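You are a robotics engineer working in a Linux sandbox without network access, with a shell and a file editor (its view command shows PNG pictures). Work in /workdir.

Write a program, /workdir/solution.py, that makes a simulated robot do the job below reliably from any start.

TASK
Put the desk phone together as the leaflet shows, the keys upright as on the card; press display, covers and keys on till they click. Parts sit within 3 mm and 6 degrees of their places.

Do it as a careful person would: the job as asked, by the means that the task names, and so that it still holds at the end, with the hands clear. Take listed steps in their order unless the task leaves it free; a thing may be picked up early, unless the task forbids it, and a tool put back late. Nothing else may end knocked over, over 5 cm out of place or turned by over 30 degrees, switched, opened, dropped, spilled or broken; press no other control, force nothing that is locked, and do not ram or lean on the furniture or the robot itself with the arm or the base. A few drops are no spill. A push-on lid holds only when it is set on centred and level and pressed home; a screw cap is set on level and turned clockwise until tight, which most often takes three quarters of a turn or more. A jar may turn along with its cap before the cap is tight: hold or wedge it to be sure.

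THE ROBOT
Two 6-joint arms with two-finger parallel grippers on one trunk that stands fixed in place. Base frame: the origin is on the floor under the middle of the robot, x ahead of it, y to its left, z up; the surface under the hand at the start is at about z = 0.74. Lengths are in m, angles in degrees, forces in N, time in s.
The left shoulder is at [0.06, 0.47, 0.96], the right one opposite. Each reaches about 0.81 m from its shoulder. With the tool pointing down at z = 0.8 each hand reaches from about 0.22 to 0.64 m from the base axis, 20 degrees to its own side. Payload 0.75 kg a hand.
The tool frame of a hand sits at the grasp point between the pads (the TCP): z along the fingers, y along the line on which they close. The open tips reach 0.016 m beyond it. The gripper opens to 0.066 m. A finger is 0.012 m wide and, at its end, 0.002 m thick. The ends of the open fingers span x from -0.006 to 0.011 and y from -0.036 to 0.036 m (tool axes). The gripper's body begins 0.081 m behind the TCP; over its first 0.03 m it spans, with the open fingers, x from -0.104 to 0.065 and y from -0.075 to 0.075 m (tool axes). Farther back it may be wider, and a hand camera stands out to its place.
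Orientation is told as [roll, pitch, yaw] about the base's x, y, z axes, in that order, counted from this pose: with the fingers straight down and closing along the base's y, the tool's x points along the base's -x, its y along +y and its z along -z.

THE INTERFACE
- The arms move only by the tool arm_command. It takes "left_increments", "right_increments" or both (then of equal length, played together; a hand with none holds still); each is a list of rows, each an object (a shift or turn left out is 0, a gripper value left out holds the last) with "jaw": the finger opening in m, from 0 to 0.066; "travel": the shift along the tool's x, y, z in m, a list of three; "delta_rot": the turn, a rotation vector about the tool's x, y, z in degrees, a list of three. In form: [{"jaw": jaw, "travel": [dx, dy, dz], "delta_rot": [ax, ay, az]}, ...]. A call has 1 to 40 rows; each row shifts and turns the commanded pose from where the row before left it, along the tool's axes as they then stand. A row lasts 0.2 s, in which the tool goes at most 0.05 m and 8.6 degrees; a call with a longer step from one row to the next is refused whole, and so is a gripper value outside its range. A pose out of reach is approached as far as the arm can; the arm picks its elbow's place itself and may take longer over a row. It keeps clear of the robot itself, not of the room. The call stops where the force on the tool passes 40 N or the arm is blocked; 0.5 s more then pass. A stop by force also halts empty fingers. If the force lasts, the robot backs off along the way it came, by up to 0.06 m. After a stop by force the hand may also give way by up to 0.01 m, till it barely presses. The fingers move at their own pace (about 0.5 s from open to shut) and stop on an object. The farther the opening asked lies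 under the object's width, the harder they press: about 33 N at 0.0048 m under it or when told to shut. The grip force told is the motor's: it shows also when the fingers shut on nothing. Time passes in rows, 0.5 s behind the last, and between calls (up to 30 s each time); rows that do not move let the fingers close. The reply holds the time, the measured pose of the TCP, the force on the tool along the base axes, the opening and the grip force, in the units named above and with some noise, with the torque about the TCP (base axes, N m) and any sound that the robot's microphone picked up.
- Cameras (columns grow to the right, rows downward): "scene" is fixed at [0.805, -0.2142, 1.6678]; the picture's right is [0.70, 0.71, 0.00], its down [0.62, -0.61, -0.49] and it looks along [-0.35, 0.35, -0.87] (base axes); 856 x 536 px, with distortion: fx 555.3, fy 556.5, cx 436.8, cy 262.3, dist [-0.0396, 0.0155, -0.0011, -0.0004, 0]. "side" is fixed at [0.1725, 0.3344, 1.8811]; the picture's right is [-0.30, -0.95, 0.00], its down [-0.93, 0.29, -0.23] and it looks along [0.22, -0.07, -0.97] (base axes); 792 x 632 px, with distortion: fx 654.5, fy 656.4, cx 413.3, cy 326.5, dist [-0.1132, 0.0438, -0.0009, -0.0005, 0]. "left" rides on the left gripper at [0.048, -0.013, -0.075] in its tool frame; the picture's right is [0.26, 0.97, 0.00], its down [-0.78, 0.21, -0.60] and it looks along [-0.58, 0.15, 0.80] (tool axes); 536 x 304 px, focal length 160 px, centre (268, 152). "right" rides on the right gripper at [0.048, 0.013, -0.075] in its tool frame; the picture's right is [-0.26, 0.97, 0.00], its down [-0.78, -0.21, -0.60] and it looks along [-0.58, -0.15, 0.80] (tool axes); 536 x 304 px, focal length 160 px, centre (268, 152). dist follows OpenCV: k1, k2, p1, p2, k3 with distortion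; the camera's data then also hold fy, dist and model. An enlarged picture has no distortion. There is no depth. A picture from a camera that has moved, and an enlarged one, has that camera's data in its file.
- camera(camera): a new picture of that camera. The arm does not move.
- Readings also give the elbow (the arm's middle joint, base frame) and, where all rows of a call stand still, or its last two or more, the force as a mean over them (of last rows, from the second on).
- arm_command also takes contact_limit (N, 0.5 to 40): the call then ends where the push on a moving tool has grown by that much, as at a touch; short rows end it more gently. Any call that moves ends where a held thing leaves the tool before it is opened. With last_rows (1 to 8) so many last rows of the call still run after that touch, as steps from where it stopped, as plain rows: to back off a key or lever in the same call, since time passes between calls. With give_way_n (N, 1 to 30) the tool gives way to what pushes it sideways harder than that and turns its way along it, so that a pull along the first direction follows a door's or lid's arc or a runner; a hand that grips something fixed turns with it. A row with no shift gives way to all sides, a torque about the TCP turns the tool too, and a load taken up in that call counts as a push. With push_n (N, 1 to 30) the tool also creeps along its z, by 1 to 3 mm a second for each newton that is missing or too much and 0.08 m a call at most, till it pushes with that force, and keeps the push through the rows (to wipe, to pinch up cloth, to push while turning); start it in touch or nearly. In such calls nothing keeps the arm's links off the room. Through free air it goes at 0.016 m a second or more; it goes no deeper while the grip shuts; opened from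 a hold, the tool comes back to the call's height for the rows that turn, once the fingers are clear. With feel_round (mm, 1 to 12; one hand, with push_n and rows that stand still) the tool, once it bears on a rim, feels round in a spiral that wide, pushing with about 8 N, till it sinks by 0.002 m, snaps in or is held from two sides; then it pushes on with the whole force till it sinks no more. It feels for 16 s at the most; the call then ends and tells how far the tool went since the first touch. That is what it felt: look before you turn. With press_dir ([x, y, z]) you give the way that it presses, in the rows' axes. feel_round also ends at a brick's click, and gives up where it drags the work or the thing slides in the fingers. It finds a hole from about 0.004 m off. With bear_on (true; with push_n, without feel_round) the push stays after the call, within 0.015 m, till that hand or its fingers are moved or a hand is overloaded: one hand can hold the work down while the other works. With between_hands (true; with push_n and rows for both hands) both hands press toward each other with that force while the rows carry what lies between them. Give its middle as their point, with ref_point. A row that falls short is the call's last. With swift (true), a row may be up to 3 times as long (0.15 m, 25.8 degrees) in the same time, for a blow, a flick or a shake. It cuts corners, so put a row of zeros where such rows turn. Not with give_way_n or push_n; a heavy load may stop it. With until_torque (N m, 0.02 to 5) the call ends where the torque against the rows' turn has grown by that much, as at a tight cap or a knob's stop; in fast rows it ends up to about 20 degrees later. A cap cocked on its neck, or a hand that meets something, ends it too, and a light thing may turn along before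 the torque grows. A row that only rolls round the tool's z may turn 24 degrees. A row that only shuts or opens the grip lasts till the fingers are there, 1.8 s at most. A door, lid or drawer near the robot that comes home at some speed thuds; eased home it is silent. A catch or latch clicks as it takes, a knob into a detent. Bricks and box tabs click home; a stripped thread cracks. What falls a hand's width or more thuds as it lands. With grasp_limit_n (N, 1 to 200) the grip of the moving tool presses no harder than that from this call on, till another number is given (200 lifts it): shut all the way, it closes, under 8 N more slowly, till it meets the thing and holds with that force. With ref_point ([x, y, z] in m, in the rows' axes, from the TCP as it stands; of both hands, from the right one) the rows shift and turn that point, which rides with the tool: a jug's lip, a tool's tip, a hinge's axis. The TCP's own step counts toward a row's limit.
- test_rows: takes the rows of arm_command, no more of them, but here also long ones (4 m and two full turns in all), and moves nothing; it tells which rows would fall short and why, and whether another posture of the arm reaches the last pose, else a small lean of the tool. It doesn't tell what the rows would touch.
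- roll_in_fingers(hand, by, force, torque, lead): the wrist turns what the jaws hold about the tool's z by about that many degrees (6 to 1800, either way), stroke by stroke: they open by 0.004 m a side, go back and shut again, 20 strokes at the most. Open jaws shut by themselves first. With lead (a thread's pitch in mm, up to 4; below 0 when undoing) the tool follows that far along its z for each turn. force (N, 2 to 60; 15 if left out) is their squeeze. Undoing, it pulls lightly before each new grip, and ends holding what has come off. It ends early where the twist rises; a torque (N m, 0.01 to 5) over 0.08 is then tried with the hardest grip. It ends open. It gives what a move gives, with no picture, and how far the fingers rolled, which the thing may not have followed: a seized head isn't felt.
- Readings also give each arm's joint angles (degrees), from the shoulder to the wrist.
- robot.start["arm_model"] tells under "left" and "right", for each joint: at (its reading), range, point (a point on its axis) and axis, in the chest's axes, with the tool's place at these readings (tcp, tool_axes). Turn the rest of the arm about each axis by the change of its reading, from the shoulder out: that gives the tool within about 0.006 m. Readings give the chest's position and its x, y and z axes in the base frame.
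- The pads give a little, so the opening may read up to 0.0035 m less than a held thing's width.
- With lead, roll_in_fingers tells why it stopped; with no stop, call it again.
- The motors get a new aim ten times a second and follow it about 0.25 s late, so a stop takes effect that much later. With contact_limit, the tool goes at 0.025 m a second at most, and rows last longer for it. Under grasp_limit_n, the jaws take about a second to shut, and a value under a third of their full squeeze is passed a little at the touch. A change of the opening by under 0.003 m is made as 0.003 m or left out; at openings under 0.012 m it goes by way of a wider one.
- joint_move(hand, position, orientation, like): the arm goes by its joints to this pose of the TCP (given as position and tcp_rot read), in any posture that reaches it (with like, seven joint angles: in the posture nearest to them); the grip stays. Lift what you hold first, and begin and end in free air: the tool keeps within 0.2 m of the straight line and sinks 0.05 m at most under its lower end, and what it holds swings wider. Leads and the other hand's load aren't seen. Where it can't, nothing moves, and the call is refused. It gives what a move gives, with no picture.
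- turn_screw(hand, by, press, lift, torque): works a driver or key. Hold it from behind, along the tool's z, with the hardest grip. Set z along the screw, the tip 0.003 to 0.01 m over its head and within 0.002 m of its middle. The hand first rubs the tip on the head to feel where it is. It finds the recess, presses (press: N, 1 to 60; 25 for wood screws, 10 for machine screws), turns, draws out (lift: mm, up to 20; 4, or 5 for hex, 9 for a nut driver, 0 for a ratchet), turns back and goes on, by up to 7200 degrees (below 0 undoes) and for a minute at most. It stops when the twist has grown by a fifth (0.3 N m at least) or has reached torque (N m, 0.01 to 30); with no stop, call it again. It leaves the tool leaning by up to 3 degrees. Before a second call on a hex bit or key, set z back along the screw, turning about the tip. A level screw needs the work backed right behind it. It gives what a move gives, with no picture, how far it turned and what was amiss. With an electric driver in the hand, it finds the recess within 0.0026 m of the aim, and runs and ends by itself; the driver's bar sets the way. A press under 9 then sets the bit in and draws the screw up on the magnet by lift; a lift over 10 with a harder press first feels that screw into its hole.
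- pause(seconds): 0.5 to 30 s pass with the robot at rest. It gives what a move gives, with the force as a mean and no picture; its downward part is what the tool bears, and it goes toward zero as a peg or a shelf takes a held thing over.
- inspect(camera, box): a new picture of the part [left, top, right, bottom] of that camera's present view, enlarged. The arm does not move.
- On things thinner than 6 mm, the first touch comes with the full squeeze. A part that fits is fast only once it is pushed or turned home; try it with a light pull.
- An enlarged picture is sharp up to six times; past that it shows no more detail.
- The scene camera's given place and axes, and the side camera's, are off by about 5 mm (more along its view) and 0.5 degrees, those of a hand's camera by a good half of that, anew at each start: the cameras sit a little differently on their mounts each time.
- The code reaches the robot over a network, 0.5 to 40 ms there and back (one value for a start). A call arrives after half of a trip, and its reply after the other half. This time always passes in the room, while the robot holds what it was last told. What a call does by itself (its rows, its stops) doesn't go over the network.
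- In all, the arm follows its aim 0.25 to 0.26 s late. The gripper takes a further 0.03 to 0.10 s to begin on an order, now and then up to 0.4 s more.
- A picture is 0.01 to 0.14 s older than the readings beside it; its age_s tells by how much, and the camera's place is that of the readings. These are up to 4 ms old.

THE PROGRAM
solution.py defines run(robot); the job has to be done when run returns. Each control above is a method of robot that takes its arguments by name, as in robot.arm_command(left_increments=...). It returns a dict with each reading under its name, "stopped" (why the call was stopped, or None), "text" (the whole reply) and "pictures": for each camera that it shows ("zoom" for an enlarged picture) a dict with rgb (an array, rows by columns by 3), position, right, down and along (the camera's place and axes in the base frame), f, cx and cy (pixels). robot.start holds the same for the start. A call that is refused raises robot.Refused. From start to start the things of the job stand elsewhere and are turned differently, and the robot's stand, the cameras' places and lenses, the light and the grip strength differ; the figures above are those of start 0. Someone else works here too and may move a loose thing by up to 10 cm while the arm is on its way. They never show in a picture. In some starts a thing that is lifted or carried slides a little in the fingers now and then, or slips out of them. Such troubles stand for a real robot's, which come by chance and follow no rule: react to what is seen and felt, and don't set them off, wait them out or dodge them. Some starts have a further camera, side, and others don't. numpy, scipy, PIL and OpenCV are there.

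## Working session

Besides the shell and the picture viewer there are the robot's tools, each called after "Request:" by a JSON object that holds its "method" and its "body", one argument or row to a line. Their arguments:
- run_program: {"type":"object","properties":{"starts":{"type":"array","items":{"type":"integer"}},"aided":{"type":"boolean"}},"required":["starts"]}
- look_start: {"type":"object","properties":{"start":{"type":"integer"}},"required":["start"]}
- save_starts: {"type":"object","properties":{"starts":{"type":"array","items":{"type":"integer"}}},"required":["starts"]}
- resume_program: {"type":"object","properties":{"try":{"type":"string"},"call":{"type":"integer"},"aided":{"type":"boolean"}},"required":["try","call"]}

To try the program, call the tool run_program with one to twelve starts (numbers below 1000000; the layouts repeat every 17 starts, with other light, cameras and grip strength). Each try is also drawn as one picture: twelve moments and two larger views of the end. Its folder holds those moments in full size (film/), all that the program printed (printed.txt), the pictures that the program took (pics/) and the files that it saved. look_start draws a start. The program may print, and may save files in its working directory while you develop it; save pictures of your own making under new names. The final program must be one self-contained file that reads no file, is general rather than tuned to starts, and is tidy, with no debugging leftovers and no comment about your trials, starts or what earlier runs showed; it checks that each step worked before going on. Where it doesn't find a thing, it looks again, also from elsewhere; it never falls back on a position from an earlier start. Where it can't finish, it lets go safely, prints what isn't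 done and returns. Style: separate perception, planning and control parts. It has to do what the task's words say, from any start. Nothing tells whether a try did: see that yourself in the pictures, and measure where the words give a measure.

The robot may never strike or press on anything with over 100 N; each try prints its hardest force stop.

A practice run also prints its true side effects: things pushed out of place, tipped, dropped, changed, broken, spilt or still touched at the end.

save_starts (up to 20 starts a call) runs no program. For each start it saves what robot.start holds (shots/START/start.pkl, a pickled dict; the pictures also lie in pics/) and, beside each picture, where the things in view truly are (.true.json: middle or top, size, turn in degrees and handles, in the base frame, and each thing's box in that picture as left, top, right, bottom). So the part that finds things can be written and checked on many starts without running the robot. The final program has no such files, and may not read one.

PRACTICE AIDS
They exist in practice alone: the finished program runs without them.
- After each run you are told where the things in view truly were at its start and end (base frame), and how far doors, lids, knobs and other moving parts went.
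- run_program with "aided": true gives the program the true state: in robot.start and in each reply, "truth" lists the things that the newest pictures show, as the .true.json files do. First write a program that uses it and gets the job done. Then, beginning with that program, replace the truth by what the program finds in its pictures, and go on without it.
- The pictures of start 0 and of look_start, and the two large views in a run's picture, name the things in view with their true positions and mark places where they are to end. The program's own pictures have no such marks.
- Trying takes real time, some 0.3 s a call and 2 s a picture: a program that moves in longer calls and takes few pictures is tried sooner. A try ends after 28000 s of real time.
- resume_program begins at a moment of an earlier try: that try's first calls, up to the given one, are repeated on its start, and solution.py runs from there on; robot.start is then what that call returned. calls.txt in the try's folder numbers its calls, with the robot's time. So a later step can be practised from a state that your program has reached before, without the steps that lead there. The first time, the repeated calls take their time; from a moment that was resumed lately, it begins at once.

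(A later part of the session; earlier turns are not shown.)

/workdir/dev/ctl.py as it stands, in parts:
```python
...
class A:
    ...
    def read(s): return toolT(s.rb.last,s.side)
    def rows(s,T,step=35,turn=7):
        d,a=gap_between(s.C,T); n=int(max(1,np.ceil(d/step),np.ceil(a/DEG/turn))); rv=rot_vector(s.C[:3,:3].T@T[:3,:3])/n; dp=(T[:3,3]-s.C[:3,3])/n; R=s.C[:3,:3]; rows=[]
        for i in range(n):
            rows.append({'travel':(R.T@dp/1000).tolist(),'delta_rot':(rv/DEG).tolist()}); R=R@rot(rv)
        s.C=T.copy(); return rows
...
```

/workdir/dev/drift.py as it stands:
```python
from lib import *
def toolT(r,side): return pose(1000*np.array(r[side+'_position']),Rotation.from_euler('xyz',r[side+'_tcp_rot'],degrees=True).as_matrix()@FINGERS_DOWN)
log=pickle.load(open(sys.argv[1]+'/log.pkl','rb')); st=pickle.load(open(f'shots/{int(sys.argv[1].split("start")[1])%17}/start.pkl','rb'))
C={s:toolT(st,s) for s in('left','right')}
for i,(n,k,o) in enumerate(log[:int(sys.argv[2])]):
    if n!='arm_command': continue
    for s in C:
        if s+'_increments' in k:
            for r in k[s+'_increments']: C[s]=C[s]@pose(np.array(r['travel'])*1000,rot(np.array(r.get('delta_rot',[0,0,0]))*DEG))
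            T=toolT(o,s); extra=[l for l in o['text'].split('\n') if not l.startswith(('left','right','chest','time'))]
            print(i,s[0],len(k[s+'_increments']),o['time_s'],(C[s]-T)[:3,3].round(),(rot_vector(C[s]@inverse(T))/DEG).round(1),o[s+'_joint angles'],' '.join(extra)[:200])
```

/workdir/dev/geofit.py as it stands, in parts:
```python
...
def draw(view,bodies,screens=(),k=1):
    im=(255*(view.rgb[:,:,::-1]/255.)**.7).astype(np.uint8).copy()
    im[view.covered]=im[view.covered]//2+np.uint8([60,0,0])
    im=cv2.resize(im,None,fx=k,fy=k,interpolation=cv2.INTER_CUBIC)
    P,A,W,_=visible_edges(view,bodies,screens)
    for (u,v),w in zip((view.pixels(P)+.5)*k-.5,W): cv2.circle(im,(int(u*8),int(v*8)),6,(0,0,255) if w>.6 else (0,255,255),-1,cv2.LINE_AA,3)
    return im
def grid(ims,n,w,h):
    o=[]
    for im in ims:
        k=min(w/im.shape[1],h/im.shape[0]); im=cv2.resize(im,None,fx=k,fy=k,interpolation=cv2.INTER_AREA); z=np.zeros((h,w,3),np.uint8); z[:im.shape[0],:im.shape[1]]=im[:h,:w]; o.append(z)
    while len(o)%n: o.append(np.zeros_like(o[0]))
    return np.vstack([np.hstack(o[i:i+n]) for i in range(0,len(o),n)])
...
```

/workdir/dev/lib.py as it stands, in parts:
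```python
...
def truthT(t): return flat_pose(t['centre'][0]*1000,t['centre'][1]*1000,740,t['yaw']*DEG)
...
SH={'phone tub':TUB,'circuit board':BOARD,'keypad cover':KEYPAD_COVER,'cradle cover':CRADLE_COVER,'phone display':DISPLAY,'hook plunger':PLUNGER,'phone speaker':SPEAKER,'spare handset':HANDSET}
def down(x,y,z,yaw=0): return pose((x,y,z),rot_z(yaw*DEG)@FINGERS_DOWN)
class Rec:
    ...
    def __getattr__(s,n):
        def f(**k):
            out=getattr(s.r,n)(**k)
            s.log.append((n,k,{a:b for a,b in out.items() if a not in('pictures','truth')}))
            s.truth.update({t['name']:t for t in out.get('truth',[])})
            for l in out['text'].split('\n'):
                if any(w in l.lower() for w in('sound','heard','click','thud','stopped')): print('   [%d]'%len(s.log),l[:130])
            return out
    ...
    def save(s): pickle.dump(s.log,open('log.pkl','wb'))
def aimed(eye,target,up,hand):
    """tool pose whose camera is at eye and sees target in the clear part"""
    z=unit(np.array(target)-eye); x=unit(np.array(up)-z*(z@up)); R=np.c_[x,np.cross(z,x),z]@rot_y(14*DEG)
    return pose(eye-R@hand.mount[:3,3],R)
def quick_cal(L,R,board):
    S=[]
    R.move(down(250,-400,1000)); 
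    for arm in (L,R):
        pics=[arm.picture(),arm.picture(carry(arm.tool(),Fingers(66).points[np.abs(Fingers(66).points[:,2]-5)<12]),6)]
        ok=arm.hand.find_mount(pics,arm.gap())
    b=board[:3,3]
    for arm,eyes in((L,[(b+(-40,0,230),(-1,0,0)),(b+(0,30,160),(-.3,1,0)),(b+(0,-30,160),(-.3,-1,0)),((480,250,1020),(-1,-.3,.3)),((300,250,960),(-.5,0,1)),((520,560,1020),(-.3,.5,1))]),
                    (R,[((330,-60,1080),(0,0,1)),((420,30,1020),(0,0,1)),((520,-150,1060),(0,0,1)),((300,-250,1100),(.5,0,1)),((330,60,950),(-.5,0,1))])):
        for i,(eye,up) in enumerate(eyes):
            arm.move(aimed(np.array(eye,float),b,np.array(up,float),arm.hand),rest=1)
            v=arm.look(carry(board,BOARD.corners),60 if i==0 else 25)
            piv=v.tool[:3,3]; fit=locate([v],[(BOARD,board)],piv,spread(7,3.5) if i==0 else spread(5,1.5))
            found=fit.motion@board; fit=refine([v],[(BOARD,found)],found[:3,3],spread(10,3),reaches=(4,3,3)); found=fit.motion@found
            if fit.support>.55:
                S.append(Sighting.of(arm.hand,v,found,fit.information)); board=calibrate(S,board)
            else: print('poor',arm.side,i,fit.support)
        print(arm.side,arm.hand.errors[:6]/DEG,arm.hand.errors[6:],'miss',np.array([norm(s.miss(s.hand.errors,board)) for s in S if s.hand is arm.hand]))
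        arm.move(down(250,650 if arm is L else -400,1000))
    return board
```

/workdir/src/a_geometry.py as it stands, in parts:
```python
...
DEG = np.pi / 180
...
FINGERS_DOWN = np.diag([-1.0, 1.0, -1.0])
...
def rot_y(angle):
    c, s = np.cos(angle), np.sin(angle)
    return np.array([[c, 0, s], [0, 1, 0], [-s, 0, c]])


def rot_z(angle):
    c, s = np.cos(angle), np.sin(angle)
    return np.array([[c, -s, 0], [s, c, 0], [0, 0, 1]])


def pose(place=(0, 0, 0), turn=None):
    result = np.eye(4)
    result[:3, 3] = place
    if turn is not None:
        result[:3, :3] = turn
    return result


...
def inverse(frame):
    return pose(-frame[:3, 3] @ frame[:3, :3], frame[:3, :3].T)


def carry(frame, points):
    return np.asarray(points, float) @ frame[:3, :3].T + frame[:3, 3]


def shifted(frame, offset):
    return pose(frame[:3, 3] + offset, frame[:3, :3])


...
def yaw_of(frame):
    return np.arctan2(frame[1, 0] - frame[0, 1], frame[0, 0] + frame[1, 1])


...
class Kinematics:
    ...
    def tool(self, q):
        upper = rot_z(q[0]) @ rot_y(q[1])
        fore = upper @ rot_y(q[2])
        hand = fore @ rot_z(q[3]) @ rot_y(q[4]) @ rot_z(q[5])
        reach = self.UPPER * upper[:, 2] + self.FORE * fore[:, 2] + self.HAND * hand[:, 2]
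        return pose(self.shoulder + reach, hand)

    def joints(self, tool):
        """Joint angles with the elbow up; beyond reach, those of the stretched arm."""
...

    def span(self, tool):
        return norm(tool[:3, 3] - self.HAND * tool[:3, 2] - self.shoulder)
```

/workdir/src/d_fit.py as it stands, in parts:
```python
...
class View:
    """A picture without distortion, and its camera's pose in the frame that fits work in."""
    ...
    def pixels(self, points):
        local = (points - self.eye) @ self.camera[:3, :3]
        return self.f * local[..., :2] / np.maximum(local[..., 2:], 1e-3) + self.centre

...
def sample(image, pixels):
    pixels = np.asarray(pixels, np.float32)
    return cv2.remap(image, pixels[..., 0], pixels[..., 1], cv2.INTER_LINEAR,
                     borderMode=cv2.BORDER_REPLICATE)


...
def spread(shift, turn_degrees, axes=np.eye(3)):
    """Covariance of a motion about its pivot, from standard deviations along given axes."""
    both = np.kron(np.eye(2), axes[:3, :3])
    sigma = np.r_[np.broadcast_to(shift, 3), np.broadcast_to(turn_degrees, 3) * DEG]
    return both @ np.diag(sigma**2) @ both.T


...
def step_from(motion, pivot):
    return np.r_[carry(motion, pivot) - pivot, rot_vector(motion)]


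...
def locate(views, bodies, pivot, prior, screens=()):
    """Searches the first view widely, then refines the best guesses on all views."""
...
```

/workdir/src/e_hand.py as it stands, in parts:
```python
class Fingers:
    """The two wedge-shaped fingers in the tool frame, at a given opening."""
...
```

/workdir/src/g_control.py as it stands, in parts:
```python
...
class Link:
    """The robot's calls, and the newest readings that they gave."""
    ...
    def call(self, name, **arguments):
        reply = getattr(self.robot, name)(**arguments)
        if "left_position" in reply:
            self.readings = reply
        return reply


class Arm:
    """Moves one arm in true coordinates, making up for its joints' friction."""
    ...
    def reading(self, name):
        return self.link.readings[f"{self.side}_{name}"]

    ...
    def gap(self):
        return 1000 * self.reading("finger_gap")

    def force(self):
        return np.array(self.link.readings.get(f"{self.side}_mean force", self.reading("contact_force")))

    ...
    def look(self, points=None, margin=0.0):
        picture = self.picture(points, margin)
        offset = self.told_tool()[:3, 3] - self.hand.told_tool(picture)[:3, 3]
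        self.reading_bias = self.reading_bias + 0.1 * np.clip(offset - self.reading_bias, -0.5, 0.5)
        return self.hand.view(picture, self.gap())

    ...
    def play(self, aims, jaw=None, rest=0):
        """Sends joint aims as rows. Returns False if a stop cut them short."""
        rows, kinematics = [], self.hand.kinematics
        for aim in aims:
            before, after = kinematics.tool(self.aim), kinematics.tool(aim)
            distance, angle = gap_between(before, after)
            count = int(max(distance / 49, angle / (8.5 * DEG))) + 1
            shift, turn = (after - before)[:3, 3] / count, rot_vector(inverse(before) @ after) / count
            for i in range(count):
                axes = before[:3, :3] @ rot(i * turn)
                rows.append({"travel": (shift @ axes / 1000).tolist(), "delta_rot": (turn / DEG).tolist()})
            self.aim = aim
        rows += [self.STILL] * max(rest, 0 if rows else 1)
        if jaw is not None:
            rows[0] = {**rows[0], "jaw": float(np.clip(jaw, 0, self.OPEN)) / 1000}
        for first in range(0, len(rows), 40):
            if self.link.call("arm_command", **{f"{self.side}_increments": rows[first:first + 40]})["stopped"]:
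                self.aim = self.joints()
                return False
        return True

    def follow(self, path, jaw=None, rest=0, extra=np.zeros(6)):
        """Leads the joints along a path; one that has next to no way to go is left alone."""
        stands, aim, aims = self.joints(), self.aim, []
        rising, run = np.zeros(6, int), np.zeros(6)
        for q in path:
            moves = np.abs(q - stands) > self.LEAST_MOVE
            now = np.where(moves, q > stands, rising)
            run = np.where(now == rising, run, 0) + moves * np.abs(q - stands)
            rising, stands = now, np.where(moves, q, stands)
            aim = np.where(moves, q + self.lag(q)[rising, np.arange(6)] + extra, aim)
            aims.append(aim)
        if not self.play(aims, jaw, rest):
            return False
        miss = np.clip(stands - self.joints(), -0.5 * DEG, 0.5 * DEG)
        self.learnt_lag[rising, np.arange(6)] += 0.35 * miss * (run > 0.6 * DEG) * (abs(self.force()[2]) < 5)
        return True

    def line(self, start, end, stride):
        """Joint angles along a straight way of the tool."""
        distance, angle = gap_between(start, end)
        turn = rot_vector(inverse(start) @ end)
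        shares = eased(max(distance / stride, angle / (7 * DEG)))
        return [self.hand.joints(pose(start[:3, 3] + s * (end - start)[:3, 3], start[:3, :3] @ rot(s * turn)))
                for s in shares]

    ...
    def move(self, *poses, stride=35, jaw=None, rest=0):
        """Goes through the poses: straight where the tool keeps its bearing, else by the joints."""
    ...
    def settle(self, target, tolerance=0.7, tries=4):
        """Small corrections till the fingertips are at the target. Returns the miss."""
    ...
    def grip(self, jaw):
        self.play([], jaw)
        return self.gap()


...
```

```bash
cd /workdir; python3 - <<'E'
import pickle
L=pickle.load(open('runs/008_start13/log.pkl','rb'))
print(L[15][2]['text'][:1500]); print(L[15][2].keys())
E
python3 dev/drift.py runs/008_start2 150 | grep ' r ' | cut -c1-150 | tail -32
```

```text
time_s: 22.6
left_position: [0.5125, 0.3696, 0.9567]
left_tcp_rot: [41.1, 15.1, 18.3]
left_contact_force: [-10.7, 4.4, -1.4]
left_torque: [-0.09, -0.12, -0.05]
left_finger_gap: 0.066
left_finger_force: 0.0
left_joint angles: [21.8, 51.6, 0.0, 37.9, -27.4, 125.5, 25.3]
left_elbow: [0.3129, 0.369, 1.1]
left hand out of reach, approached as far as the arm can: row 14 (row 14: joint 5 at its end (1 is at the shoulder); short by 0.022 m and 3.0 degrees)
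right_position: [0.2484, -0.401, 1.001]
right_tcp_rot: [0.9, 0.0, -0.1]
right_contact_force: [-1.2, 0.4, 0.8]
right_torque: [0.02, 0.01, -0.01]
right_finger_gap: 0.066
right_finger_force: 0.0
right_joint angles: [19.2, -29.6, 0.0, 129.1, 0.9, 80.2, 19.1]
right_elbow: [-0.0311, -0.5021, 1.2499]
left joints allow a turn about the tool's z of: [200.0, -150.0]
chest position: [-0.0001, -0.0001, 0.9598]
chest axes: [[1.0, 0.0, 0.0], [0.0, 1.0, 0.0], [0.0, 0.0, 1.0]]
dict_keys(['stopped', 'text', 'time_s', 'left_position', 'left_tcp_rot', 'left_contact_force', 'left_torque', 'left_finger_gap', 'left_finger_force', 'left_joint angles', 'left_elbow', 'left hand out of reach, approached as far as the arm can', 'right_position', 'right_tcp_rot', 'right_contact_force', 'right_torque', 'right_finger_gap', 'right_finger_force', 'right_joint angles', 'right_elbow', "left joints allow a turn about the tool's z of", 'chest position', 'chest axes'])
26 r 8 43.7 [-1. -1. -1.] [-0.1 -0.1 -0.1] [20.5, 40.5, 0.0, 68.6, 79.7, 79.7, 70.5] 
28 r 10 47.0 [-3.  0.  4.] [-0.1 -0.4  0. ] [28.4, -20.0, 0.0, 142.9, 103.3, 46.3, 82.8] 
30 r 13 50.8 [-1.  1. -1.] [ 0.  -0.3  0.1] [53.5, 44.6, 0.0, 82.6, 112.7, 36.5, 22.1] 
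32 r 17 55.4 [-1. -2. -0.] [-0.8 -0.  -0. ] [18.6, -30.1, 0.0, 128.6, 3.2, 81.0, 17.7] 
111 r 16 159.7 [-2. -2. -6.] [-0.9  0.5  0.2] [36.8, 26.8, 0.0, 103.1, 2.9, 50.1, -2.3] 
112 r 1 160.4 [-2. -2. -5.] [-0.9  0.4  0.1] [36.9, 27.1, 0.0, 103.2, 2.9, 50.3, -1.9] 
113 r 1 161.2 [-0. -2. -5.] [-0.6  0.3  0.1] [36.9, 27.2, 0.0, 103.2, 2.3, 50.5, -1.5] 
114 r 1 162.1 [-0. -1. -5.] [-0.4  0.3  0.2] [36.9, 27.2, 0.0, 103.2, 2.6, 50.4, -1.7] 
115 r 1 162.8 [ 1. -2. -4.] [-0.4 -0.   0.2] [36.9, 27.3, 0.0, 103.2, 2.9, 50.2, -1.9] 
117 r 3 164.1 [ 5.  2. 13.] [ 0.9 -1.5  0. ] [37.0, 20.4, 0.0, 100.8, 2.7, 59.5, -1.8] 
118 r 7 166.0 [-1. -4.  3.] [-0.1 -1.  -0.6] [25.8, -7.9, 0.0, 130.6, 2.8, 57.7, 24.7] 
126 r 16 179.2 [-23.  59. -79.] [-0.9  0.4 12.6] [50.4, 21.9, 0.0, 95.0, 2.5, 63.1, 4.0] 
127 r 1 179.9 [-21.  63. -78.] [-0.4 -0.1 12.8] [50.4, 22.0, 0.0, 94.9, 2.5, 63.0, 4.0] 
128 r 1 180.6 [-23.  68. -80.] [ 0.  -0.4 13.7] [50.4, 22.0, 0.0, 94.8, 2.5, 63.0, 4.0] 
129 r 1 181.4 [-25.  72. -82.] [ 0.4 -0.7 14.7] [50.4, 22.0, 0.0, 94.8, 2.5, 63.0, 4.0] 
130 r 1 182.1 [-26.  77. -83.] [ 0.7 -1.  15.6] [50.4, 22.0, 0.0, 94.8, 2.5, 63.0, 4.0] 
132 r 5 183.8 [-20.  63. -66.] [ 2.6 -2.2 15. ] [51.6, 8.1, 0.0, 86.5, 2.4, 85.9, 4.9] 
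133 r 10 186.3 [ 46.  57. -82.] [ 0.9 -2.1 14.3] [16.4, -27.4, 0.0, 130.0, 2.1, 78.3, 31.5] 
134 r 23 191.5 [-29.  80. -88.] [-0.  -0.5 14.7] [45.3, 28.4, 0.0, 83.6, 2.8, 68.9, 3.4] 
135 r 1 192.2 [-25.  85. -82.] [ 0.7 -1.4 14.8] [45.3, 28.4, 0.0, 83.6, 2.9, 68.7, 3.4] 
136 r 1 192.9 [-27.  89. -84.] [ 0.9 -1.3 15.2] [45.3, 28.4, 0.0, 83.6, 2.3, 68.6, 3.4] 
137 r 1 193.7 [-31.  93. -85.] [ 1.2 -1.  16. ] [45.3, 28.6, 0.0, 83.3, 2.3, 68.2, 3.4] 
138 r 1 194.4 [-35.  95. -86.] [ 1.3 -0.8 16.5] [45.3, 28.9, 0.0, 83.0, 2.3, 68.0, 3.4] 
140 r 5 196.1 [-24.  75. -64.] [ 2.7 -2.4 15. ] [46.9, 15.6, 0.0, 76.0, 2.7, 88.9, 3.7] 
141 r 10 198.8 [ 47.  59. -83.] [ 0.8 -2.  14.3] [16.0, -27.8, 0.0, 130.5, 2.3, 78.3, 30.9] 
142 r 22 203.7 [-12.  89. -86.] [ 0.6 -0.7 15. ] [39.2, 22.7, 0.0, 94.2, 2.5, 64.8, 3.3] 
143 r 1 204.4 [-10.  94. -80.] [ 1.3 -1.6 15.1] [39.3, 23.1, 0.0, 93.7, 2.5, 64.6, 3.1] 
144 r 1 205.2 [-12.  95. -81.] [ 1.3 -1.7 15.3] [39.6, 23.5, 0.0, 93.2, 2.5, 64.2, 2.6] 
145 r 1 205.9 [-13.  96. -81.] [ 1.2 -1.6 15.3] [40.0, 23.9, 0.0, 93.1, 2.5, 63.4, 2.1] 
146 r 1 206.6 [-15.  95. -81.] [ 1.2 -1.6 15.4] [40.6, 24.5, 0.0, 92.5, 2.5, 63.0, 1.8] 
148 r 5 208.4 [-12.  80. -68.] [ 2.4 -2.6 15.1] [41.3, 9.4, 0.0, 86.3, 2.3, 84.8, 2.6] 
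149 r 9 210.7 [ 45.  62. -87.] [ 0.8 -2.3 14.3] [15.5, -27.3, 0.0, 129.7, 2.1, 78.1, 29.9] 
```

```bash
cd /workdir; python3 - <<'E'
import pickle,glob
for d in sorted(glob.glob('runs/008*')):
    L=pickle.load(open(d+'/log.pkl','rb'))
    for i,l in enumerate(L):
        for t in l[2]['text'].split('\n'):
            if 'reach' in t or 'short' in t: print(d[-7:],i,t[:260],l[2]['left_position'],l[2]['right_position'])
E
```

```text
start13 15 left hand out of reach, approached as far as the arm can: row 14 (row 14: joint 5 at its end (1 is at the shoulder); short by 0.022 m and 3.0 degrees) [0.5125, 0.3696, 0.9567] [0.2484, -0.401, 1.001]
_start2 15 left hand out of reach, approached as far as the arm can: row 12 (row 12: joint 5 at its end (1 is at the shoulder); short by 0.006 m and 2.0 degrees) [0.4835, 0.3134, 0.9508] [0.2503, -0.399, 1.0013]
_start2 19 left hand out of reach, approached as far as the arm can: row 16 (row 16: joint 5 at its end (1 is at the shoulder); short by 0.029 m and 5.0 degrees) [0.5112, 0.4996, 0.9214] [0.2504, -0.3989, 1.0011]
_start2 126 right hand out of reach, approached as far as the arm can: row 11 (row 11: the arm would meet the other arm; short by 0.015 m and 3.0 degrees) [0.368, -0.0034, 0.8381] [0.3315, -0.13, 0.8806]
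_start2 127 right hand out of reach, approached as far as the arm can: row 1 (row 1: the arm would meet the other arm; short by 0.006 m and 1.0 degrees) [0.368, -0.0035, 0.8384] [0.3317, -0.1293, 0.8808]
_start2 128 right hand out of reach, approached as far as the arm can: row 1 (row 1: the arm would meet the other arm; short by 0.006 m and 1.0 degrees) [0.3681, -0.0035, 0.8386] [0.3318, -0.129, 0.881]
_start2 129 right hand out of reach, approached as far as the arm can: row 1 (row 1: the arm would meet the other arm; short by 0.005 m and 1.0 degrees) [0.368, -0.0037, 0.839] [0.3319, -0.1288, 0.8811]
_start2 130 right hand out of reach, approached as far as the arm can: row 1 (row 1: the arm would meet the other arm; short by 0.006 m and 1.0 degrees) [0.3681, -0.0037, 0.8391] [0.3319, -0.1288, 0.881]
_start8 15 left hand out of reach, approached as far as the arm can: row 13 (row 13: joint 5 at its end (1 is at the shoulder); short by 0.006 m and 2.0 degrees) [0.4888, 0.3061, 0.9485] [0.2494, -0.3999, 1.0009]
_start8 19 left hand out of reach, approached as far as the arm can: row 17 (row 17: joint 5 at its end (1 is at the shoulder); short by 0.01 m and 2.0 degrees) [0.5179, 0.5075, 0.9264] [0.2493, -0.3999, 1.0008]
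_start8 135 right hand out of reach, approached as far as the arm can: row 10 (row 10: the arm would meet the other arm; short by 0.01 m and 2.0 degrees) [0.2903, -0.0182, 0.8837] [0.3697, -0.1465, 0.8795]
_start8 136 right hand out of reach, approached as far as the arm can: row 1 (row 1: the arm would meet the other arm; short by 0.005 m and 1.0 degrees) [0.2902, -0.0189, 0.8839] [0.367, -0.1395, 0.8804]
_start8 137 right hand out of reach, approached as far as the arm can: row 1 (row 1: the arm would meet the other arm; short by 0.006 m and 1.0 degrees) [0.2902, -0.0191, 0.8843] [0.367, -0.1392, 0.8805]
_start8 138 right hand out of reach, approached as far as the arm can: row 1 (row 1: the arm would meet the other arm; short by 0.005 m and 1.0 degrees) [0.2902, -0.0194, 0.8846] [0.3671, -0.139, 0.8806]
_start8 139 right hand out of reach, approached as far as the arm can: row 1 (row 1: the arm would meet the other arm; short by 0.006 m and 1.0 degrees) [0.2902, -0.0196, 0.8849] [0.3669, -0.1386, 0.8807]
_start8 141 right hand out of reach, approached as far as the arm can: row 1 (row 1: the arm would meet the other arm; short by 0.04 m and 0.0 degrees) [0.2903, -0.0197, 0.8855] [0.3662, -0.1393, 0.881]
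_start8 144 right hand out of reach, approached as far as the arm can: row 1 (row 1: the arm would meet the other arm; short by 0.039 m and 5.0 degrees) [0.2903, -0.0209, 0.8878] [0.4459, -0.0626, 0.7559]
_start8 145 right hand out of reach, approached as far as the arm can: row 1 (row 1: the arm would meet the other arm; short by 0.006 m and 1.0 degrees) [0.2903, -0.0209, 0.8878] [0.4458, -0.0625, 0.756]
_start8 146 right hand out of reach, approached as far as the arm can: row 1 (row 1: the arm would meet the other arm; short by 0.007 m and 1.0 degrees) [0.2903, -0.0209, 0.8877] [0.4458, -0.0625, 0.756]
_start8 147 right hand out of reach, approached as far as the arm can: row 1 (row 1: the arm would meet the other arm; short by 0.007 m and 1.0 degrees) [0.2903, -0.0208, 0.8877] [0.4457, -0.0625, 0.756]
_start8 149 right hand out of reach, approached as far as the arm can: row 3 (row 3: the arm would meet the other arm; short by 0.003 m and 0.0 degrees) [0.2903, -0.0208, 0.8876] [0.441, -0.0661, 0.7558]
```

```bash
cd /workdir; python3 - <<'E'
s=open('src/a_geometry.py').read()
s=s[:s.index('    def span(self, tool):')]+'''    def room(self, q):
        """How far the joints are from their ends, a straight elbow and a straight wrist."""
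        return min((q - self.LOWEST).min(), (self.HIGHEST - q).min(), q[2] - 14 * DEG, q[4] - 10 * DEG)
'''
open('src/a_geometry.py','w').write(s)
s=open('src/g_control.py').read()
s=s.replace('''            if self.link.call("arm_command", **{f"{self.side}_increments": rows[first:first + 40]})["stopped"]:
''','''            reply = self.link.call("arm_command", **{f"{self.side}_increments": rows[first:first + 40]})
            if reply["stopped"] or "out of reach" in reply["text"]:
''')
s=s.replace('''    def follow(self''','''    def jump(self, tool):
        """A move through free air that also sets the motors' aim to a known value."""
        aim = self.hand.joints(tool)
        told = self.hand.kinematics.tool(aim)
        angles = Rotation.from_matrix(told[:3, :3] @ FINGERS_DOWN).as_euler("xyz", degrees=True)
        self.link.call("joint_move", hand=self.side, position=(told[:3, 3] / 1000).tolist(), orientation=angles.tolist())
        self.aim = aim

    def follow(self''')
s=s.replace('''        self.learnt_lag[rising, np.arange(6)] += 0.35 * miss * (run > 0.6 * DEG) * (abs(self.force()[2]) < 5)
''','''        self.learnt_lag[rising, np.arange(6)] += 0.3 * miss * (run > 0.6 * DEG) * (self.force()[2] < 4)
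        self.learnt_lag = np.clip(self.learnt_lag, -DEG, DEG)
''')
open('src/g_control.py','w').write(s)
s=open('dev/lib.py').read()
s=s.replace("R.move(down(250,-400,1000)); ","").replace("'stopped')","'stopped','out of reach')")
s=s.replace("((480,250,1020),(-1,-.3,.3)),((300,250,960),(-.5,0,1)),((520,560,1020),(-.3,.5,1))","((460,330,1020),(-1,0,0)),((300,280,960),(-.5,0,1)),((400,650,1020),(-1,.5,0))")
s=s.replace("            arm.move(aimed(np.array(eye,float),b,np.array(up,float),arm.hand),rest=1)\n","            P=aimed(np.array(eye,float),b,np.array(up,float),arm.hand)\n            if arm.hand.kinematics.room(arm.hand.joints(P))<5*DEG: print('skip',i); continue\n            arm.move(P,rest=1)\n")
s+='''
def begin(robot):
    rb=Rec(robot); link=Link(rb); L=Arm(link,'left'); R=Arm(link,'right')
    R.jump(down(250,-400,1000)); L.jump(down(250,650,1000))
    for c in('scene','side'):
        try: link.call('camera',camera=c)
        except robot.Refused: pass
    B=truthT(rb.truth['circuit board']); B2=quick_cal(L,R,B); print('board',B2[:3,3]-B[:3,3],(yaw_of(B2)-yaw_of(B))/DEG)
    return rb,link,L,R
def grasp_pose(place,yaw,lean=0):
    Rg=rot_z(yaw*DEG)@FINGERS_DOWN@rot_y(lean*DEG); return pose(np.array(place)-Rg@Fingers.TIP,Rg)
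def room(arm,T): return arm.hand.kinematics.room(arm.hand.joints(T))/DEG
def roll(arm,T): return abs(arm.hand.joints(T)[5])/DEG
def see(arm,shape,T,prior,margin=10,bodies=None,screens=(),points=None):
    v=arm.look(carry(T,shape.corners) if points is None else points,margin); f=locate([v],bodies or [(shape,T)],carry(T,shape.middle),prior,screens); return f.motion@T,f,v
def pick(arm,shape,T,G,width,squeeze=6,clear=8):
    P=T@G; arm.move(shifted(arm.tool(),(0,0,max(0,860-arm.tool()[2,3]))),pose((*P[:2,3],860),P[:3,:3]),shifted(P,(0,0,45)),jaw=66)
    T,f,v=see(arm,shape,T,spread((5,5,1.5),(.4,.4,3)),15); P=T@G
    arm.move(shifted(P,(0,0,22)),jaw=min(66,width+2*clear)); m=arm.settle(shifted(P,(0,0,22)),1.2,2); arm.move(P,stride=12); m1=arm.tool()[:3,3]-P[:3,3]; m2=arm.settle(P,1,2)
    held=inverse(arm.tool())@T
    g=arm.grip(max(width-squeeze,0)); print('pick fit %.2f'%f.support,'hover',m,'down',m1,m2,'gap',g,'force',arm.reading('finger_force'))
    return held,T
'''
open('dev/lib.py','w').write(s)
E
cat > solution.py <<'E'
import sys; sys.path.insert(0,'/workdir/dev')
from lib import *
def run(robot):
    rb,link,L,R=begin(robot); shots=[]
    Rr=np.c_[(0,0,1),(1,0,0),(0,1,0)].astype(float)
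    for n,place,yaws,w in(('five keycap',(0,0,7),(0,180),16),('eight keycap',(0,0,7),(0,180),16),('phone display',(0,0,8),(0,180),36),('cradle cover',(0,0,7),(90,-90),58),('keypad cover',(52,0,4),(90,-90),48),('phone speaker',(0,0,6),(0,90,180,-90),38),('hook plunger',(0,0,22),(0,180),9),('circuit board',(52,-10,4),(90,-90),22)):
        sh=SH.get(n,KEY); T=truthT(rb.truth[n]); G=min((grasp_pose(place,y) for y in yaws),key=lambda G:roll(L,T@G))
        if room(L,T@G)<3 or room(L,shifted(T@G,(0,0,110)))<1: continue
        print(n); held,T=pick(L,sh,T,G,w); P=L.tool()
        L.move(shifted(P,(0,0,110)),rest=3); print('force',L.force(),'gap',L.gap())
        v=L.look(carry(L.tool()@held,sh.corners),8); f=locate([v],[(sh,v.tool@held)],v.tool[:3,3],spread(1.5,2)); h2=inverse(v.tool)@f.motion@v.tool@held; st=step_from(h2@inverse(held),Fingers.TIP); print('held %.2f'%f.support,st[:3],st[3:]/DEG)
        cv2.imwrite('held_'+n[:6]+'.png',draw(v,[(sh,v.tool@h2)]))
        S=pose((400,170,990),np.c_[(0,0,1),(-1,0,0),(0,-1,0)].astype(float)); L.move(down(400,350,950),S)
        c=carry(S@held,(0,0,0))
        for i,e in enumerate(((0,-170,0),(-70,-170,60))):
            R.move(aimed(c+np.array(e)*(1 if max(sh.high)<30 else 1.15),c,np.array((0,0,1.)),R.hand),rest=1)
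            v=R.look(carry(L.tool()@h2,sh.corners),12); shots.append((n,v.rgb,v.f,v.centre,v.camera,L.tool()@h2)); cv2.imwrite(f'under_{n[:6]}{i}.png',v.rgb[:,:,::-1])
        R.move(down(300,-350,1000)); L.move(down(400,350,950),shifted(P,(0,0,110)),shifted(P,(0,0,20))); L.move(P,stride=10); L.grip(min(66,w+12)); L.move(shifted(P,(0,0,80)))
    print(L.learnt_lag/DEG,R.learnt_lag/DEG)
    pickle.dump(shots,open('shots.pkl','wb')); rb.save(); print(' '*1500)
E
```

```text
(no output)
```

Request:
{"method": "run_program", "body": {
  "starts": [13,0],
  "aided": true
}}

```text
start 13: the program ran to its end; ended at 248 s after 125 calls; force stops 0; side effects: none; picture: runs/009_start13/film.png
truly, at the start (base frame, m): phone tub middle [0.51, 0.315, 0.752], turned -88.0 degrees; circuit board middle [0.401, 0.529, 0.751], turned -85.0 degrees; phone speaker middle [0.344, 0.343, 0.748], turned 102.0 degrees; hook plunger middle [0.644, 0.43, 0.757], turned -80.0 degrees; spare handset middle [0.545, -0.104, 0.758], turned -36.0 degrees; phone display middle [0.407, -0.019, 0.75], turned -47.0 degrees; cradle cover middle [0.388, 0.717, 0.749], turned -136.0 degrees; keypad cover middle [0.597, 0.566, 0.746], turned -4.0 degrees; eight keycap middle [0.492, 0.174, 0.747], turned -92.0 degrees; star keycap middle [0.376, 0.124, 0.747], turned -164.0 degrees; three keycap middle [0.616, 0.157, 0.747], turned 0.0 degrees; five keycap middle [0.364, 0.262, 0.747], turned -122.0 degrees; pound keycap middle [0.525, 0.026, 0.747], turned 109.0 degrees; one keycap middle [0.571, 0.095, 0.747], turned 114.0 degrees; seven keycap middle [0.308, 0.108, 0.747], turned -59.0 degrees; zero keycap middle [0.67, 0.356, 0.747], turned -148.0 degrees
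truly, at the end (base frame, m): phone tub middle [0.519, 0.312, 0.752], turned -86.0 degrees; circuit board middle [0.346, 0.508, 0.751], turned -84.0 degrees; phone speaker middle [0.345, 0.342, 0.748], turned 102.0 degrees; hook plunger middle [0.644, 0.43, 0.757], turned -80.0 degrees; spare handset middle [0.545, -0.104, 0.758], turned -36.0 degrees; phone display middle [0.407, -0.019, 0.75], turned -47.0 degrees; cradle cover middle [0.387, 0.716, 0.749], turned -136.0 degrees; keypad cover middle [0.597, 0.566, 0.746], turned -4.0 degrees; eight keycap middle [0.492, 0.174, 0.747], turned -92.0 degrees; star keycap middle [0.376, 0.124, 0.747], turned -164.0 degrees; three keycap middle [0.616, 0.157, 0.747], turned 0.0 degrees; five keycap middle [0.365, 0.261, 0.747], turned -119.0 degrees; pound keycap middle [0.525, 0.026, 0.747], turned 109.0 degrees; one keycap middle [0.571, 0.095, 0.747], turned 114.0 degrees; seven keycap middle [0.308, 0.108, 0.747], turned -59.0 degrees; zero keycap middle [0.67, 0.356, 0.747], turned -148.0 degrees
[ 0.49  2.59 -2.31]
eight keycap
pick fit 0.49 hover [-0.15 -0.83 -0.75] down [ 6.64 -4.16 18.35] [ 7.49 -4.81 18.29] gap 10.7 force 1.7
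force [-0.28  0.2  -2.65] gap 10.200000000000001
held 0.23 [-3.33 -2.03 -0.7 ] [ 1.19 -2.2  -0.58]
cradle cover
pick fit 0.72 hover [-1.32 -0.39 -0.69] down [1.15 0.32 0.67] [ 0.12 -0.23 -0.32] gap 57.6 force 26.7
force [-0.37 -0.3  -4.21] gap 57.6
held 0.68 [-1.98 -0.11 -3.03] [-0.58  0.54  0.03]
phone speaker
pick fit 0.76 hover [ 0.46 -0.55  1.07] down [ 0.27 -1.06  0.52] [-2.28  0.69 -0.05] gap 36.7 force 19.5
force [-0.34  0.63 -3.89] gap 36.7
held 0.79 [ 1.16  0.94 -1.45] [ 0.29 -0.06  0.1 ]
circuit board
pick fit 0.82 hover [0.18 0.34 0.26] down [-0.05 -0.76  0.39] [-0.06 -0.81  0.4 ] gap 21.5 force 26.2
force [-0.09  0.33 -5.14] gap 21.5
held 0.79 [ 0.76 -0.71 -3.  ] [-0.11 -0.05 -0.33]
[[ 0.21  0.39 -0.2  -0.29 -0.48  0.08]
 [ 0.12  0.18  0.05  0.01 -0.13 -0.09]] [[ 0.15  0.17  0.28 -0.19  0.24  0.02]
 [ 0.08 -0.24  0.24  0.13 -0.35 -0.  ]]

start 0: the program ran to its end; ended at 293 s after 140 calls; force stops 0; side effects: none; picture: runs/009_start0/film.png
truly, at the start (base frame, m): phone tub middle [0.445, 0.2, 0.752], turned -90.0 degrees; circuit board middle [0.324, 0.402, 0.751], turned -91.0 degrees; phone speaker middle [0.293, 0.285, 0.748], turned 159.0 degrees; hook plunger middle [0.349, -0.091, 0.757], turned 50.0 degrees; spare handset middle [0.577, -0.184, 0.758], turned 139.0 degrees; phone display middle [0.277, 0.184, 0.75], turned -83.0 degrees; cradle cover middle [0.342, 0.621, 0.749], turned 163.0 degrees; keypad cover middle [0.541, 0.493, 0.746], turned 90.0 degrees; eight keycap middle [0.252, 0.102, 0.747], turned 47.0 degrees; star keycap middle [0.598, 0.178, 0.747], turned 30.0 degrees; three keycap middle [0.578, 0.073, 0.747], turned -8.0 degrees; five keycap middle [0.46, 0.005, 0.747], turned 104.0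 degrees; pound keycap middle [0.589, 0.129, 0.747], turned 29.0 degrees; one keycap middle [0.453, -0.091, 0.747], turned -1.0 degrees; seven keycap middle [0.573, 0.235, 0.747], turned -168.0 degrees; zero keycap middle [0.457, 0.05, 0.747], turned 53.0 degrees
truly, at the end (base frame, m): phone tub middle [0.445, 0.2, 0.752], turned -90.0 degrees; circuit board middle [0.324, 0.403, 0.751], turned -90.0 degrees; phone speaker middle [0.292, 0.284, 0.748], turned 159.0 degrees; hook plunger middle [0.349, -0.091, 0.757], turned 50.0 degrees; spare handset middle [0.577, -0.184, 0.758], turned 139.0 degrees; phone display middle [0.276, 0.183, 0.75], turned -83.0 degrees; cradle cover middle [0.341, 0.622, 0.749], turned 163.0 degrees; keypad cover middle [0.542, 0.494, 0.746], turned 89.0 degrees; eight keycap middle [0.252, 0.101, 0.747], turned 47.0 degrees; star keycap middle [0.598, 0.178, 0.747], turned 30.0 degrees; three keycap middle [0.578, 0.073, 0.747], turned -8.0 degrees; five keycap middle [0.46, 0.005, 0.747], turned 104.0 degrees; pound keycap middle [0.589, 0.129, 0.747], turned 29.0 degrees; one keycap middle [0.453, -0.091, 0.747], turned -1.0 degrees; seven keycap middle [0.573, 0.235, 0.747], turned -168.0 degrees; zero keycap middle [0.457, 0.05, 0.747], turned 53.0 degrees
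]
cradle cover
pick fit 0.82 hover [-0.5  -1.02 -0.81] down [ 1.17 -0.61  0.6 ] [ 0.49 -0.44 -0.23] gap 57.3 force 32.2
force [-0.74  0.06 -4.45] gap 57.3
held 0.82 [ 0.18 -0.54 -1.22] [ 0.1  -0.09  0.12]
keypad cover
pick fit 0.84 hover [-0.7   0.64  0.33] down [-1.53  0.65 -0.05] [ 0.7   0.53 -0.48] gap 47.199999999999996 force 32.5
force [-1.37  0.02 -4.25] gap 47.199999999999996
held 0.83 [0.06 0.75 0.74] [ 0.36 -0.31 -0.03]
phone speaker
pick fit 0.78 hover [ 0.68 -0.66 -0.05] down [ 0.   -0.8  -0.45] [-0.03 -0.8  -0.44] gap 36.7 force 32.1
force [-0.76  0.37 -4.26] gap 36.7
held 0.76 [-0.33 -0.72 -0.49] [-0.14 -0.22 -0.09]
circuit board
pick fit 0.80 hover [ 0.01  0.89 -0.5 ] down [-0.14 -0.01 -0.49] [-0.14 -0.04 -0.49] gap 21.5 force 32.4
force [-0.15 -0.23 -5.56] gap 21.5
held 0.79 [-0.43  0.24 -0.32] [-0.07 -0.27 -0.05]
[[ 0.35  0.03 -0.41 -0.45 -0.01  0.29]
 [ 0.22 -0.22 -0.03 -0.28  0.17  0.02]] [[ 0.29  0.17  0.09 -0.1   0.19 -0.02]
 [ 0.37 -0.12  0.11  0.57 -0.16  0.04]]
```

```bash
cd /workdir; head -12 runs/009_start13/printed.txt | cut -c1-200; head -16 runs/009_start0/printed.txt | cut -c1-200; cat > dev/mont.py <<'E'
import sys,cv2,numpy as np,glob
out,n,w,h,g=sys.argv[1],int(sys.argv[2]),int(sys.argv[3]),int(sys.argv[4]),float(sys.argv[5]); o=[]
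for f in sys.argv[6:]:
    im=cv2.imread(f); im=(255*(im/255.)**g).astype(np.uint8); k=min(w/im.shape[1],h/im.shape[0]); im=cv2.resize(im,None,fx=k,fy=k,interpolation=cv2.INTER_AREA if k<1 else cv2.INTER_CUBIC); z=np.zeros((h,w,3),np.uint8); z[:im.shape[0],:im.shape[1]]=im[:h,:w]
    cv2.putText(z,f.split('/')[-1][:-4],(3,12),0,.45,(0,255,255),1); o.append(z)
while len(o)%n: o.append(np.zeros_like(o[0]))
cv2.imwrite(out,np.vstack([np.hstack(o[i:i+n]) for i in range(0,len(o),n)]),[1,90])
E
python3 dev/mont.py view/t.jpg 3 536 304 0.6 runs/009_start0/under_*.png runs/009_start13/under_five*.png
```

```text
poor left 2 0.4672275853103127
poor left 4 0.5148997720342922
poor left 5 0.4697623330883055
left [-0.   -0.62  1.63  2.37 -2.08  5.06] [0.   0.   0.92] miss [ 7.25  5.95 27.22]
right [-2.49  0.21  0.08  0.97 -1.45 -1.86] [0.86 2.09 0.84] miss [1.52 1.34 1.68 1.5  1.35]
board [-13.35 -27.08   0.  ] -1.8037284293189277
five keycap
pick fit 0.34 hover [ 0.46 -0.17  0.36] down [-0.11 -0.75  0.15] [-0.1  -0.8   0.16] gap 15.5 force 21.6
force [-0.44  0.44 -3.59] gap 15.5
held 0.69 [8.49 0.13 0.62] [ 0.49  2.59 -2.31]
eight keycap
pick fit 0.49 hover [-0.15 -0.83 -0.75] down [ 6.64 -4.16 18.35] [ 7.49 -4.81 18.29] gap 10.7 force 1.7
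left [-0.    0.    0.01 -0.74  0.49 -0.74] [ 0.   -0.   -0.58] miss [0.82 1.25 1.52 1.18 0.79 1.21]
right [ 0.09 -0.16  0.24 -1.53  1.68 -1.72] [0.   0.07 0.32] miss [1.25 0.53 1.45 1.47 2.45]
board [-2.85 -1.98  0.  ] -0.02542837683692636
eight keycap
pick fit 0.86 hover [ 0.79 -0.14 -0.75] down [ 0.44  0.15 -0.66] [ 0.51  0.1  -0.65] gap 15.2 force 33.0
force [-0.58  0.69 -3.3 ] gap 15.2
held 0.83 [-0.29  0.27 -0.74] [-0.47  1.7  -0.32]
phone display
pick fit 0.86 hover [ 0.58 -0.44 -0.9 ] down [ 0.01  0.18 -0.21] [-0.02  0.21 -0.2 ] gap 35.1 force 31.7
force [-0.59  0.42 -3.72] gap 35.1
held 0.85 [-0.55  0.18 -0.65] [-0.42 -0.06 -0.05]
cradle cover
pick fit 0.82 hover [-0.5  -1.02 -0.81] down [ 1.17 -0.61  0.6 ] [ 0.49 -0.44 -0.23] gap 57.3 force 32.2
force [-0.74  0.06 -4.45] gap 57.3
held 0.82 [ 0.18 -0.54 -1.22] [ 0.1  -0.09  0.12]
keypad cover
```

View /workdir/view/t.jpg

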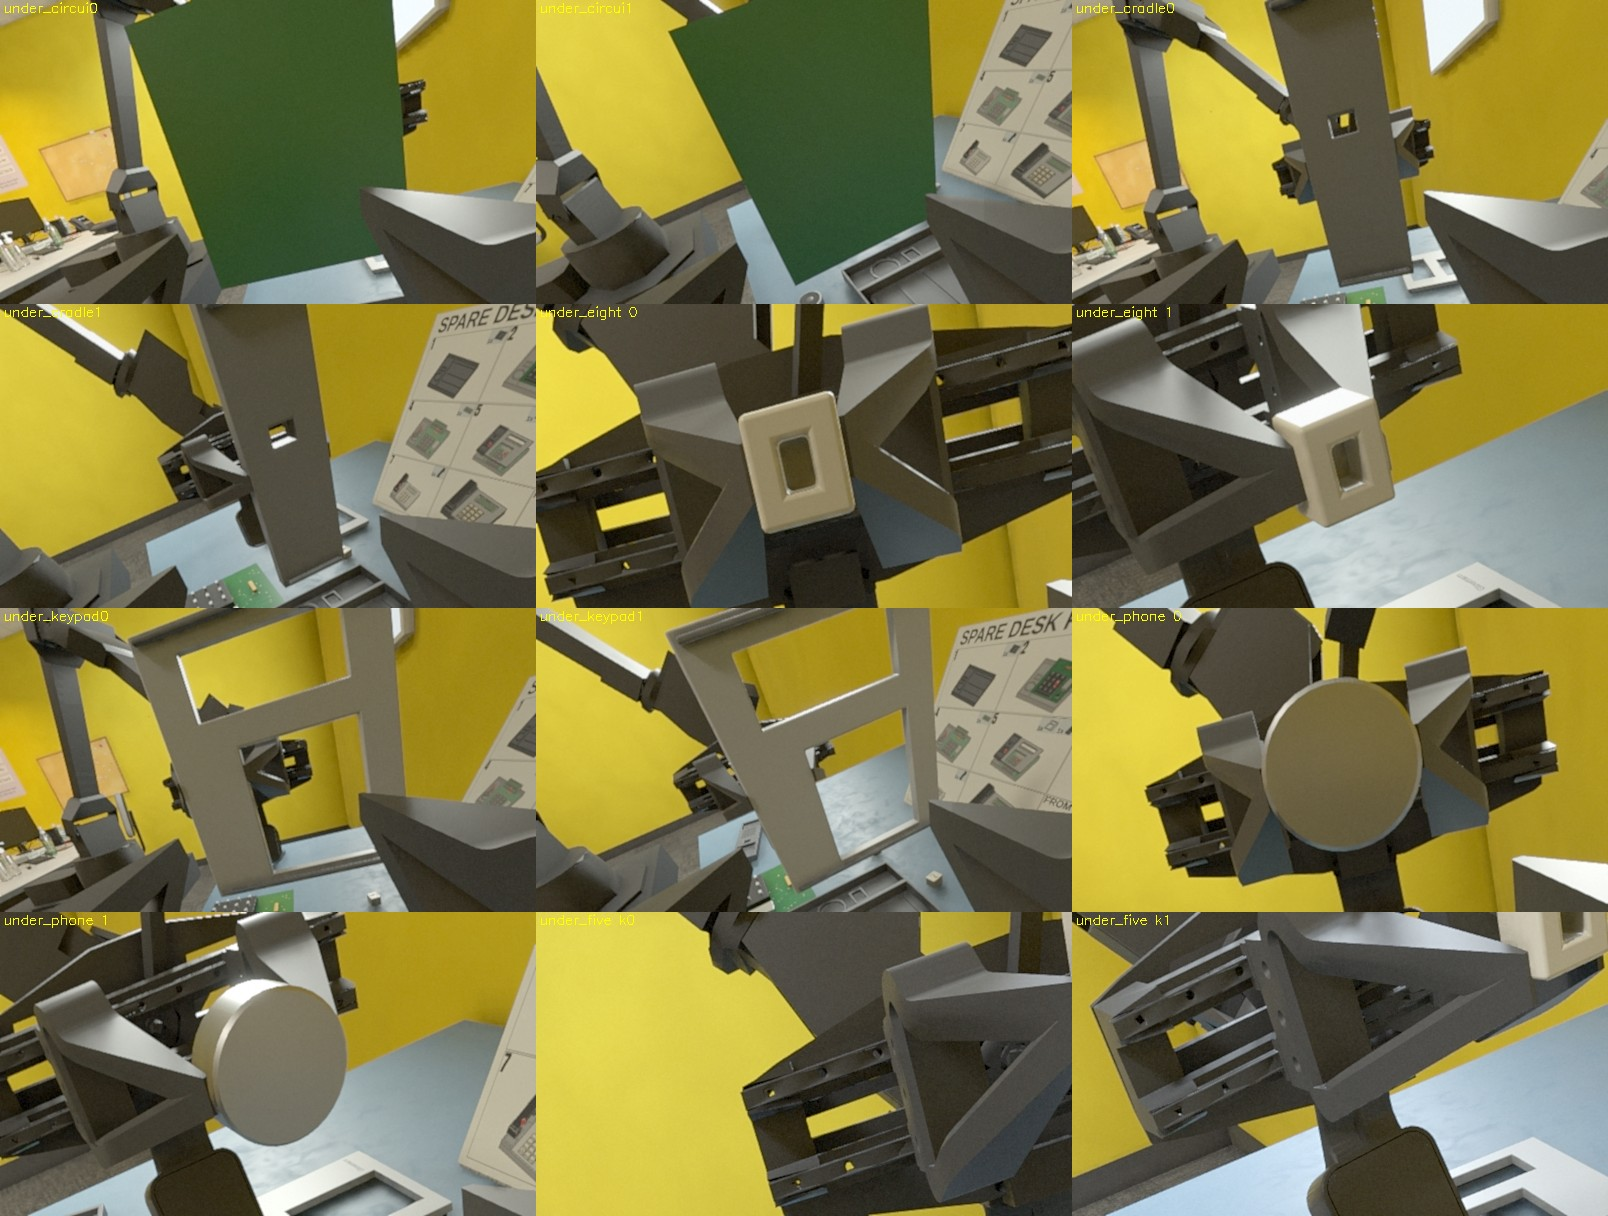

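```bash
cd /workdir; cat > dev/u.py <<'E'
from lib import *
S=pickle.load(open('runs/009_start0/shots.pkl','rb')); ims=[]
for n,rgb,f,c,cam,T in S:
    if n not in('eight keycap','phone display','cradle cover','keypad cover'): continue
    sh=SH.get(n,KEY); v=View(dict(rgb=rgb,f=f,cx=c[0]+.5,cy=c[1]+.5),cam)
    ft=locate([v],[(sh,T)],carry(T,sh.middle),spread(2,1.5)); T=ft.motion@T; print(n,ft.support,step_from(ft.motion,T[:3,3]))
    k={'eight keycap':20,'phone display':7}.get(n,4); z=5 if 'cover' in n else 0
    g=np.stack(np.meshgrid((np.arange(800)-400)/k,(np.arange(400 if k>4 else 800)-(200 if k>4 else 400))/k),-1); P=carry(T,np.concatenate([g,g[...,:1]*0+z],-1))
    im=(255*(sample(rgb,v.pixels(P))[:,:,::-1]/255.)**.6).astype(np.uint8).copy(); st=1 if k>10 else 5
    for a in range(-100,101,st):
        L=10 if a%(5*st) else 22
        cv2.line(im,(400+a*k,0),(400+a*k,L),(0,0,255)); cv2.line(im,(0,im.shape[0]//2+a*k),(L,im.shape[0]//2+a*k),(0,0,255))
    ims.append(im)
cv2.imwrite('view/t.jpg',np.vstack([grid(ims[:4],2,800,400),grid([ims[5],ims[7]],2,800,800)]))
E
python3 dev/u.py
```

```text
eight keycap 0.8461666847466457 [-1.18 -2.95  0.6  -0.   -0.01 -0.  ]
eight keycap 0.675173717924498 [-1.25  0.72  1.07  0.01  0.01  0.01]
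phone display 0.8348083818353806 [-1.26 -0.19  0.27  0.   -0.01 -0.  ]
phone display 0.8072085001230755 [-1.58 -0.52  1.95  0.01 -0.01  0.02]
cradle cover 0.8154597066006182 [-0.84  0.86  1.7  -0.01 -0.   -0.  ]
cradle cover 0.7920298618988628 [-1.1   0.97  1.77 -0.   -0.01  0.  ]
keypad cover 0.7002788015905287 [-1.09  1.1   0.99 -0.01 -0.    0.  ]
keypad cover 0.7953008995680173 [-1.22  1.3   1.61 -0.01 -0.01 -0.  ]
```

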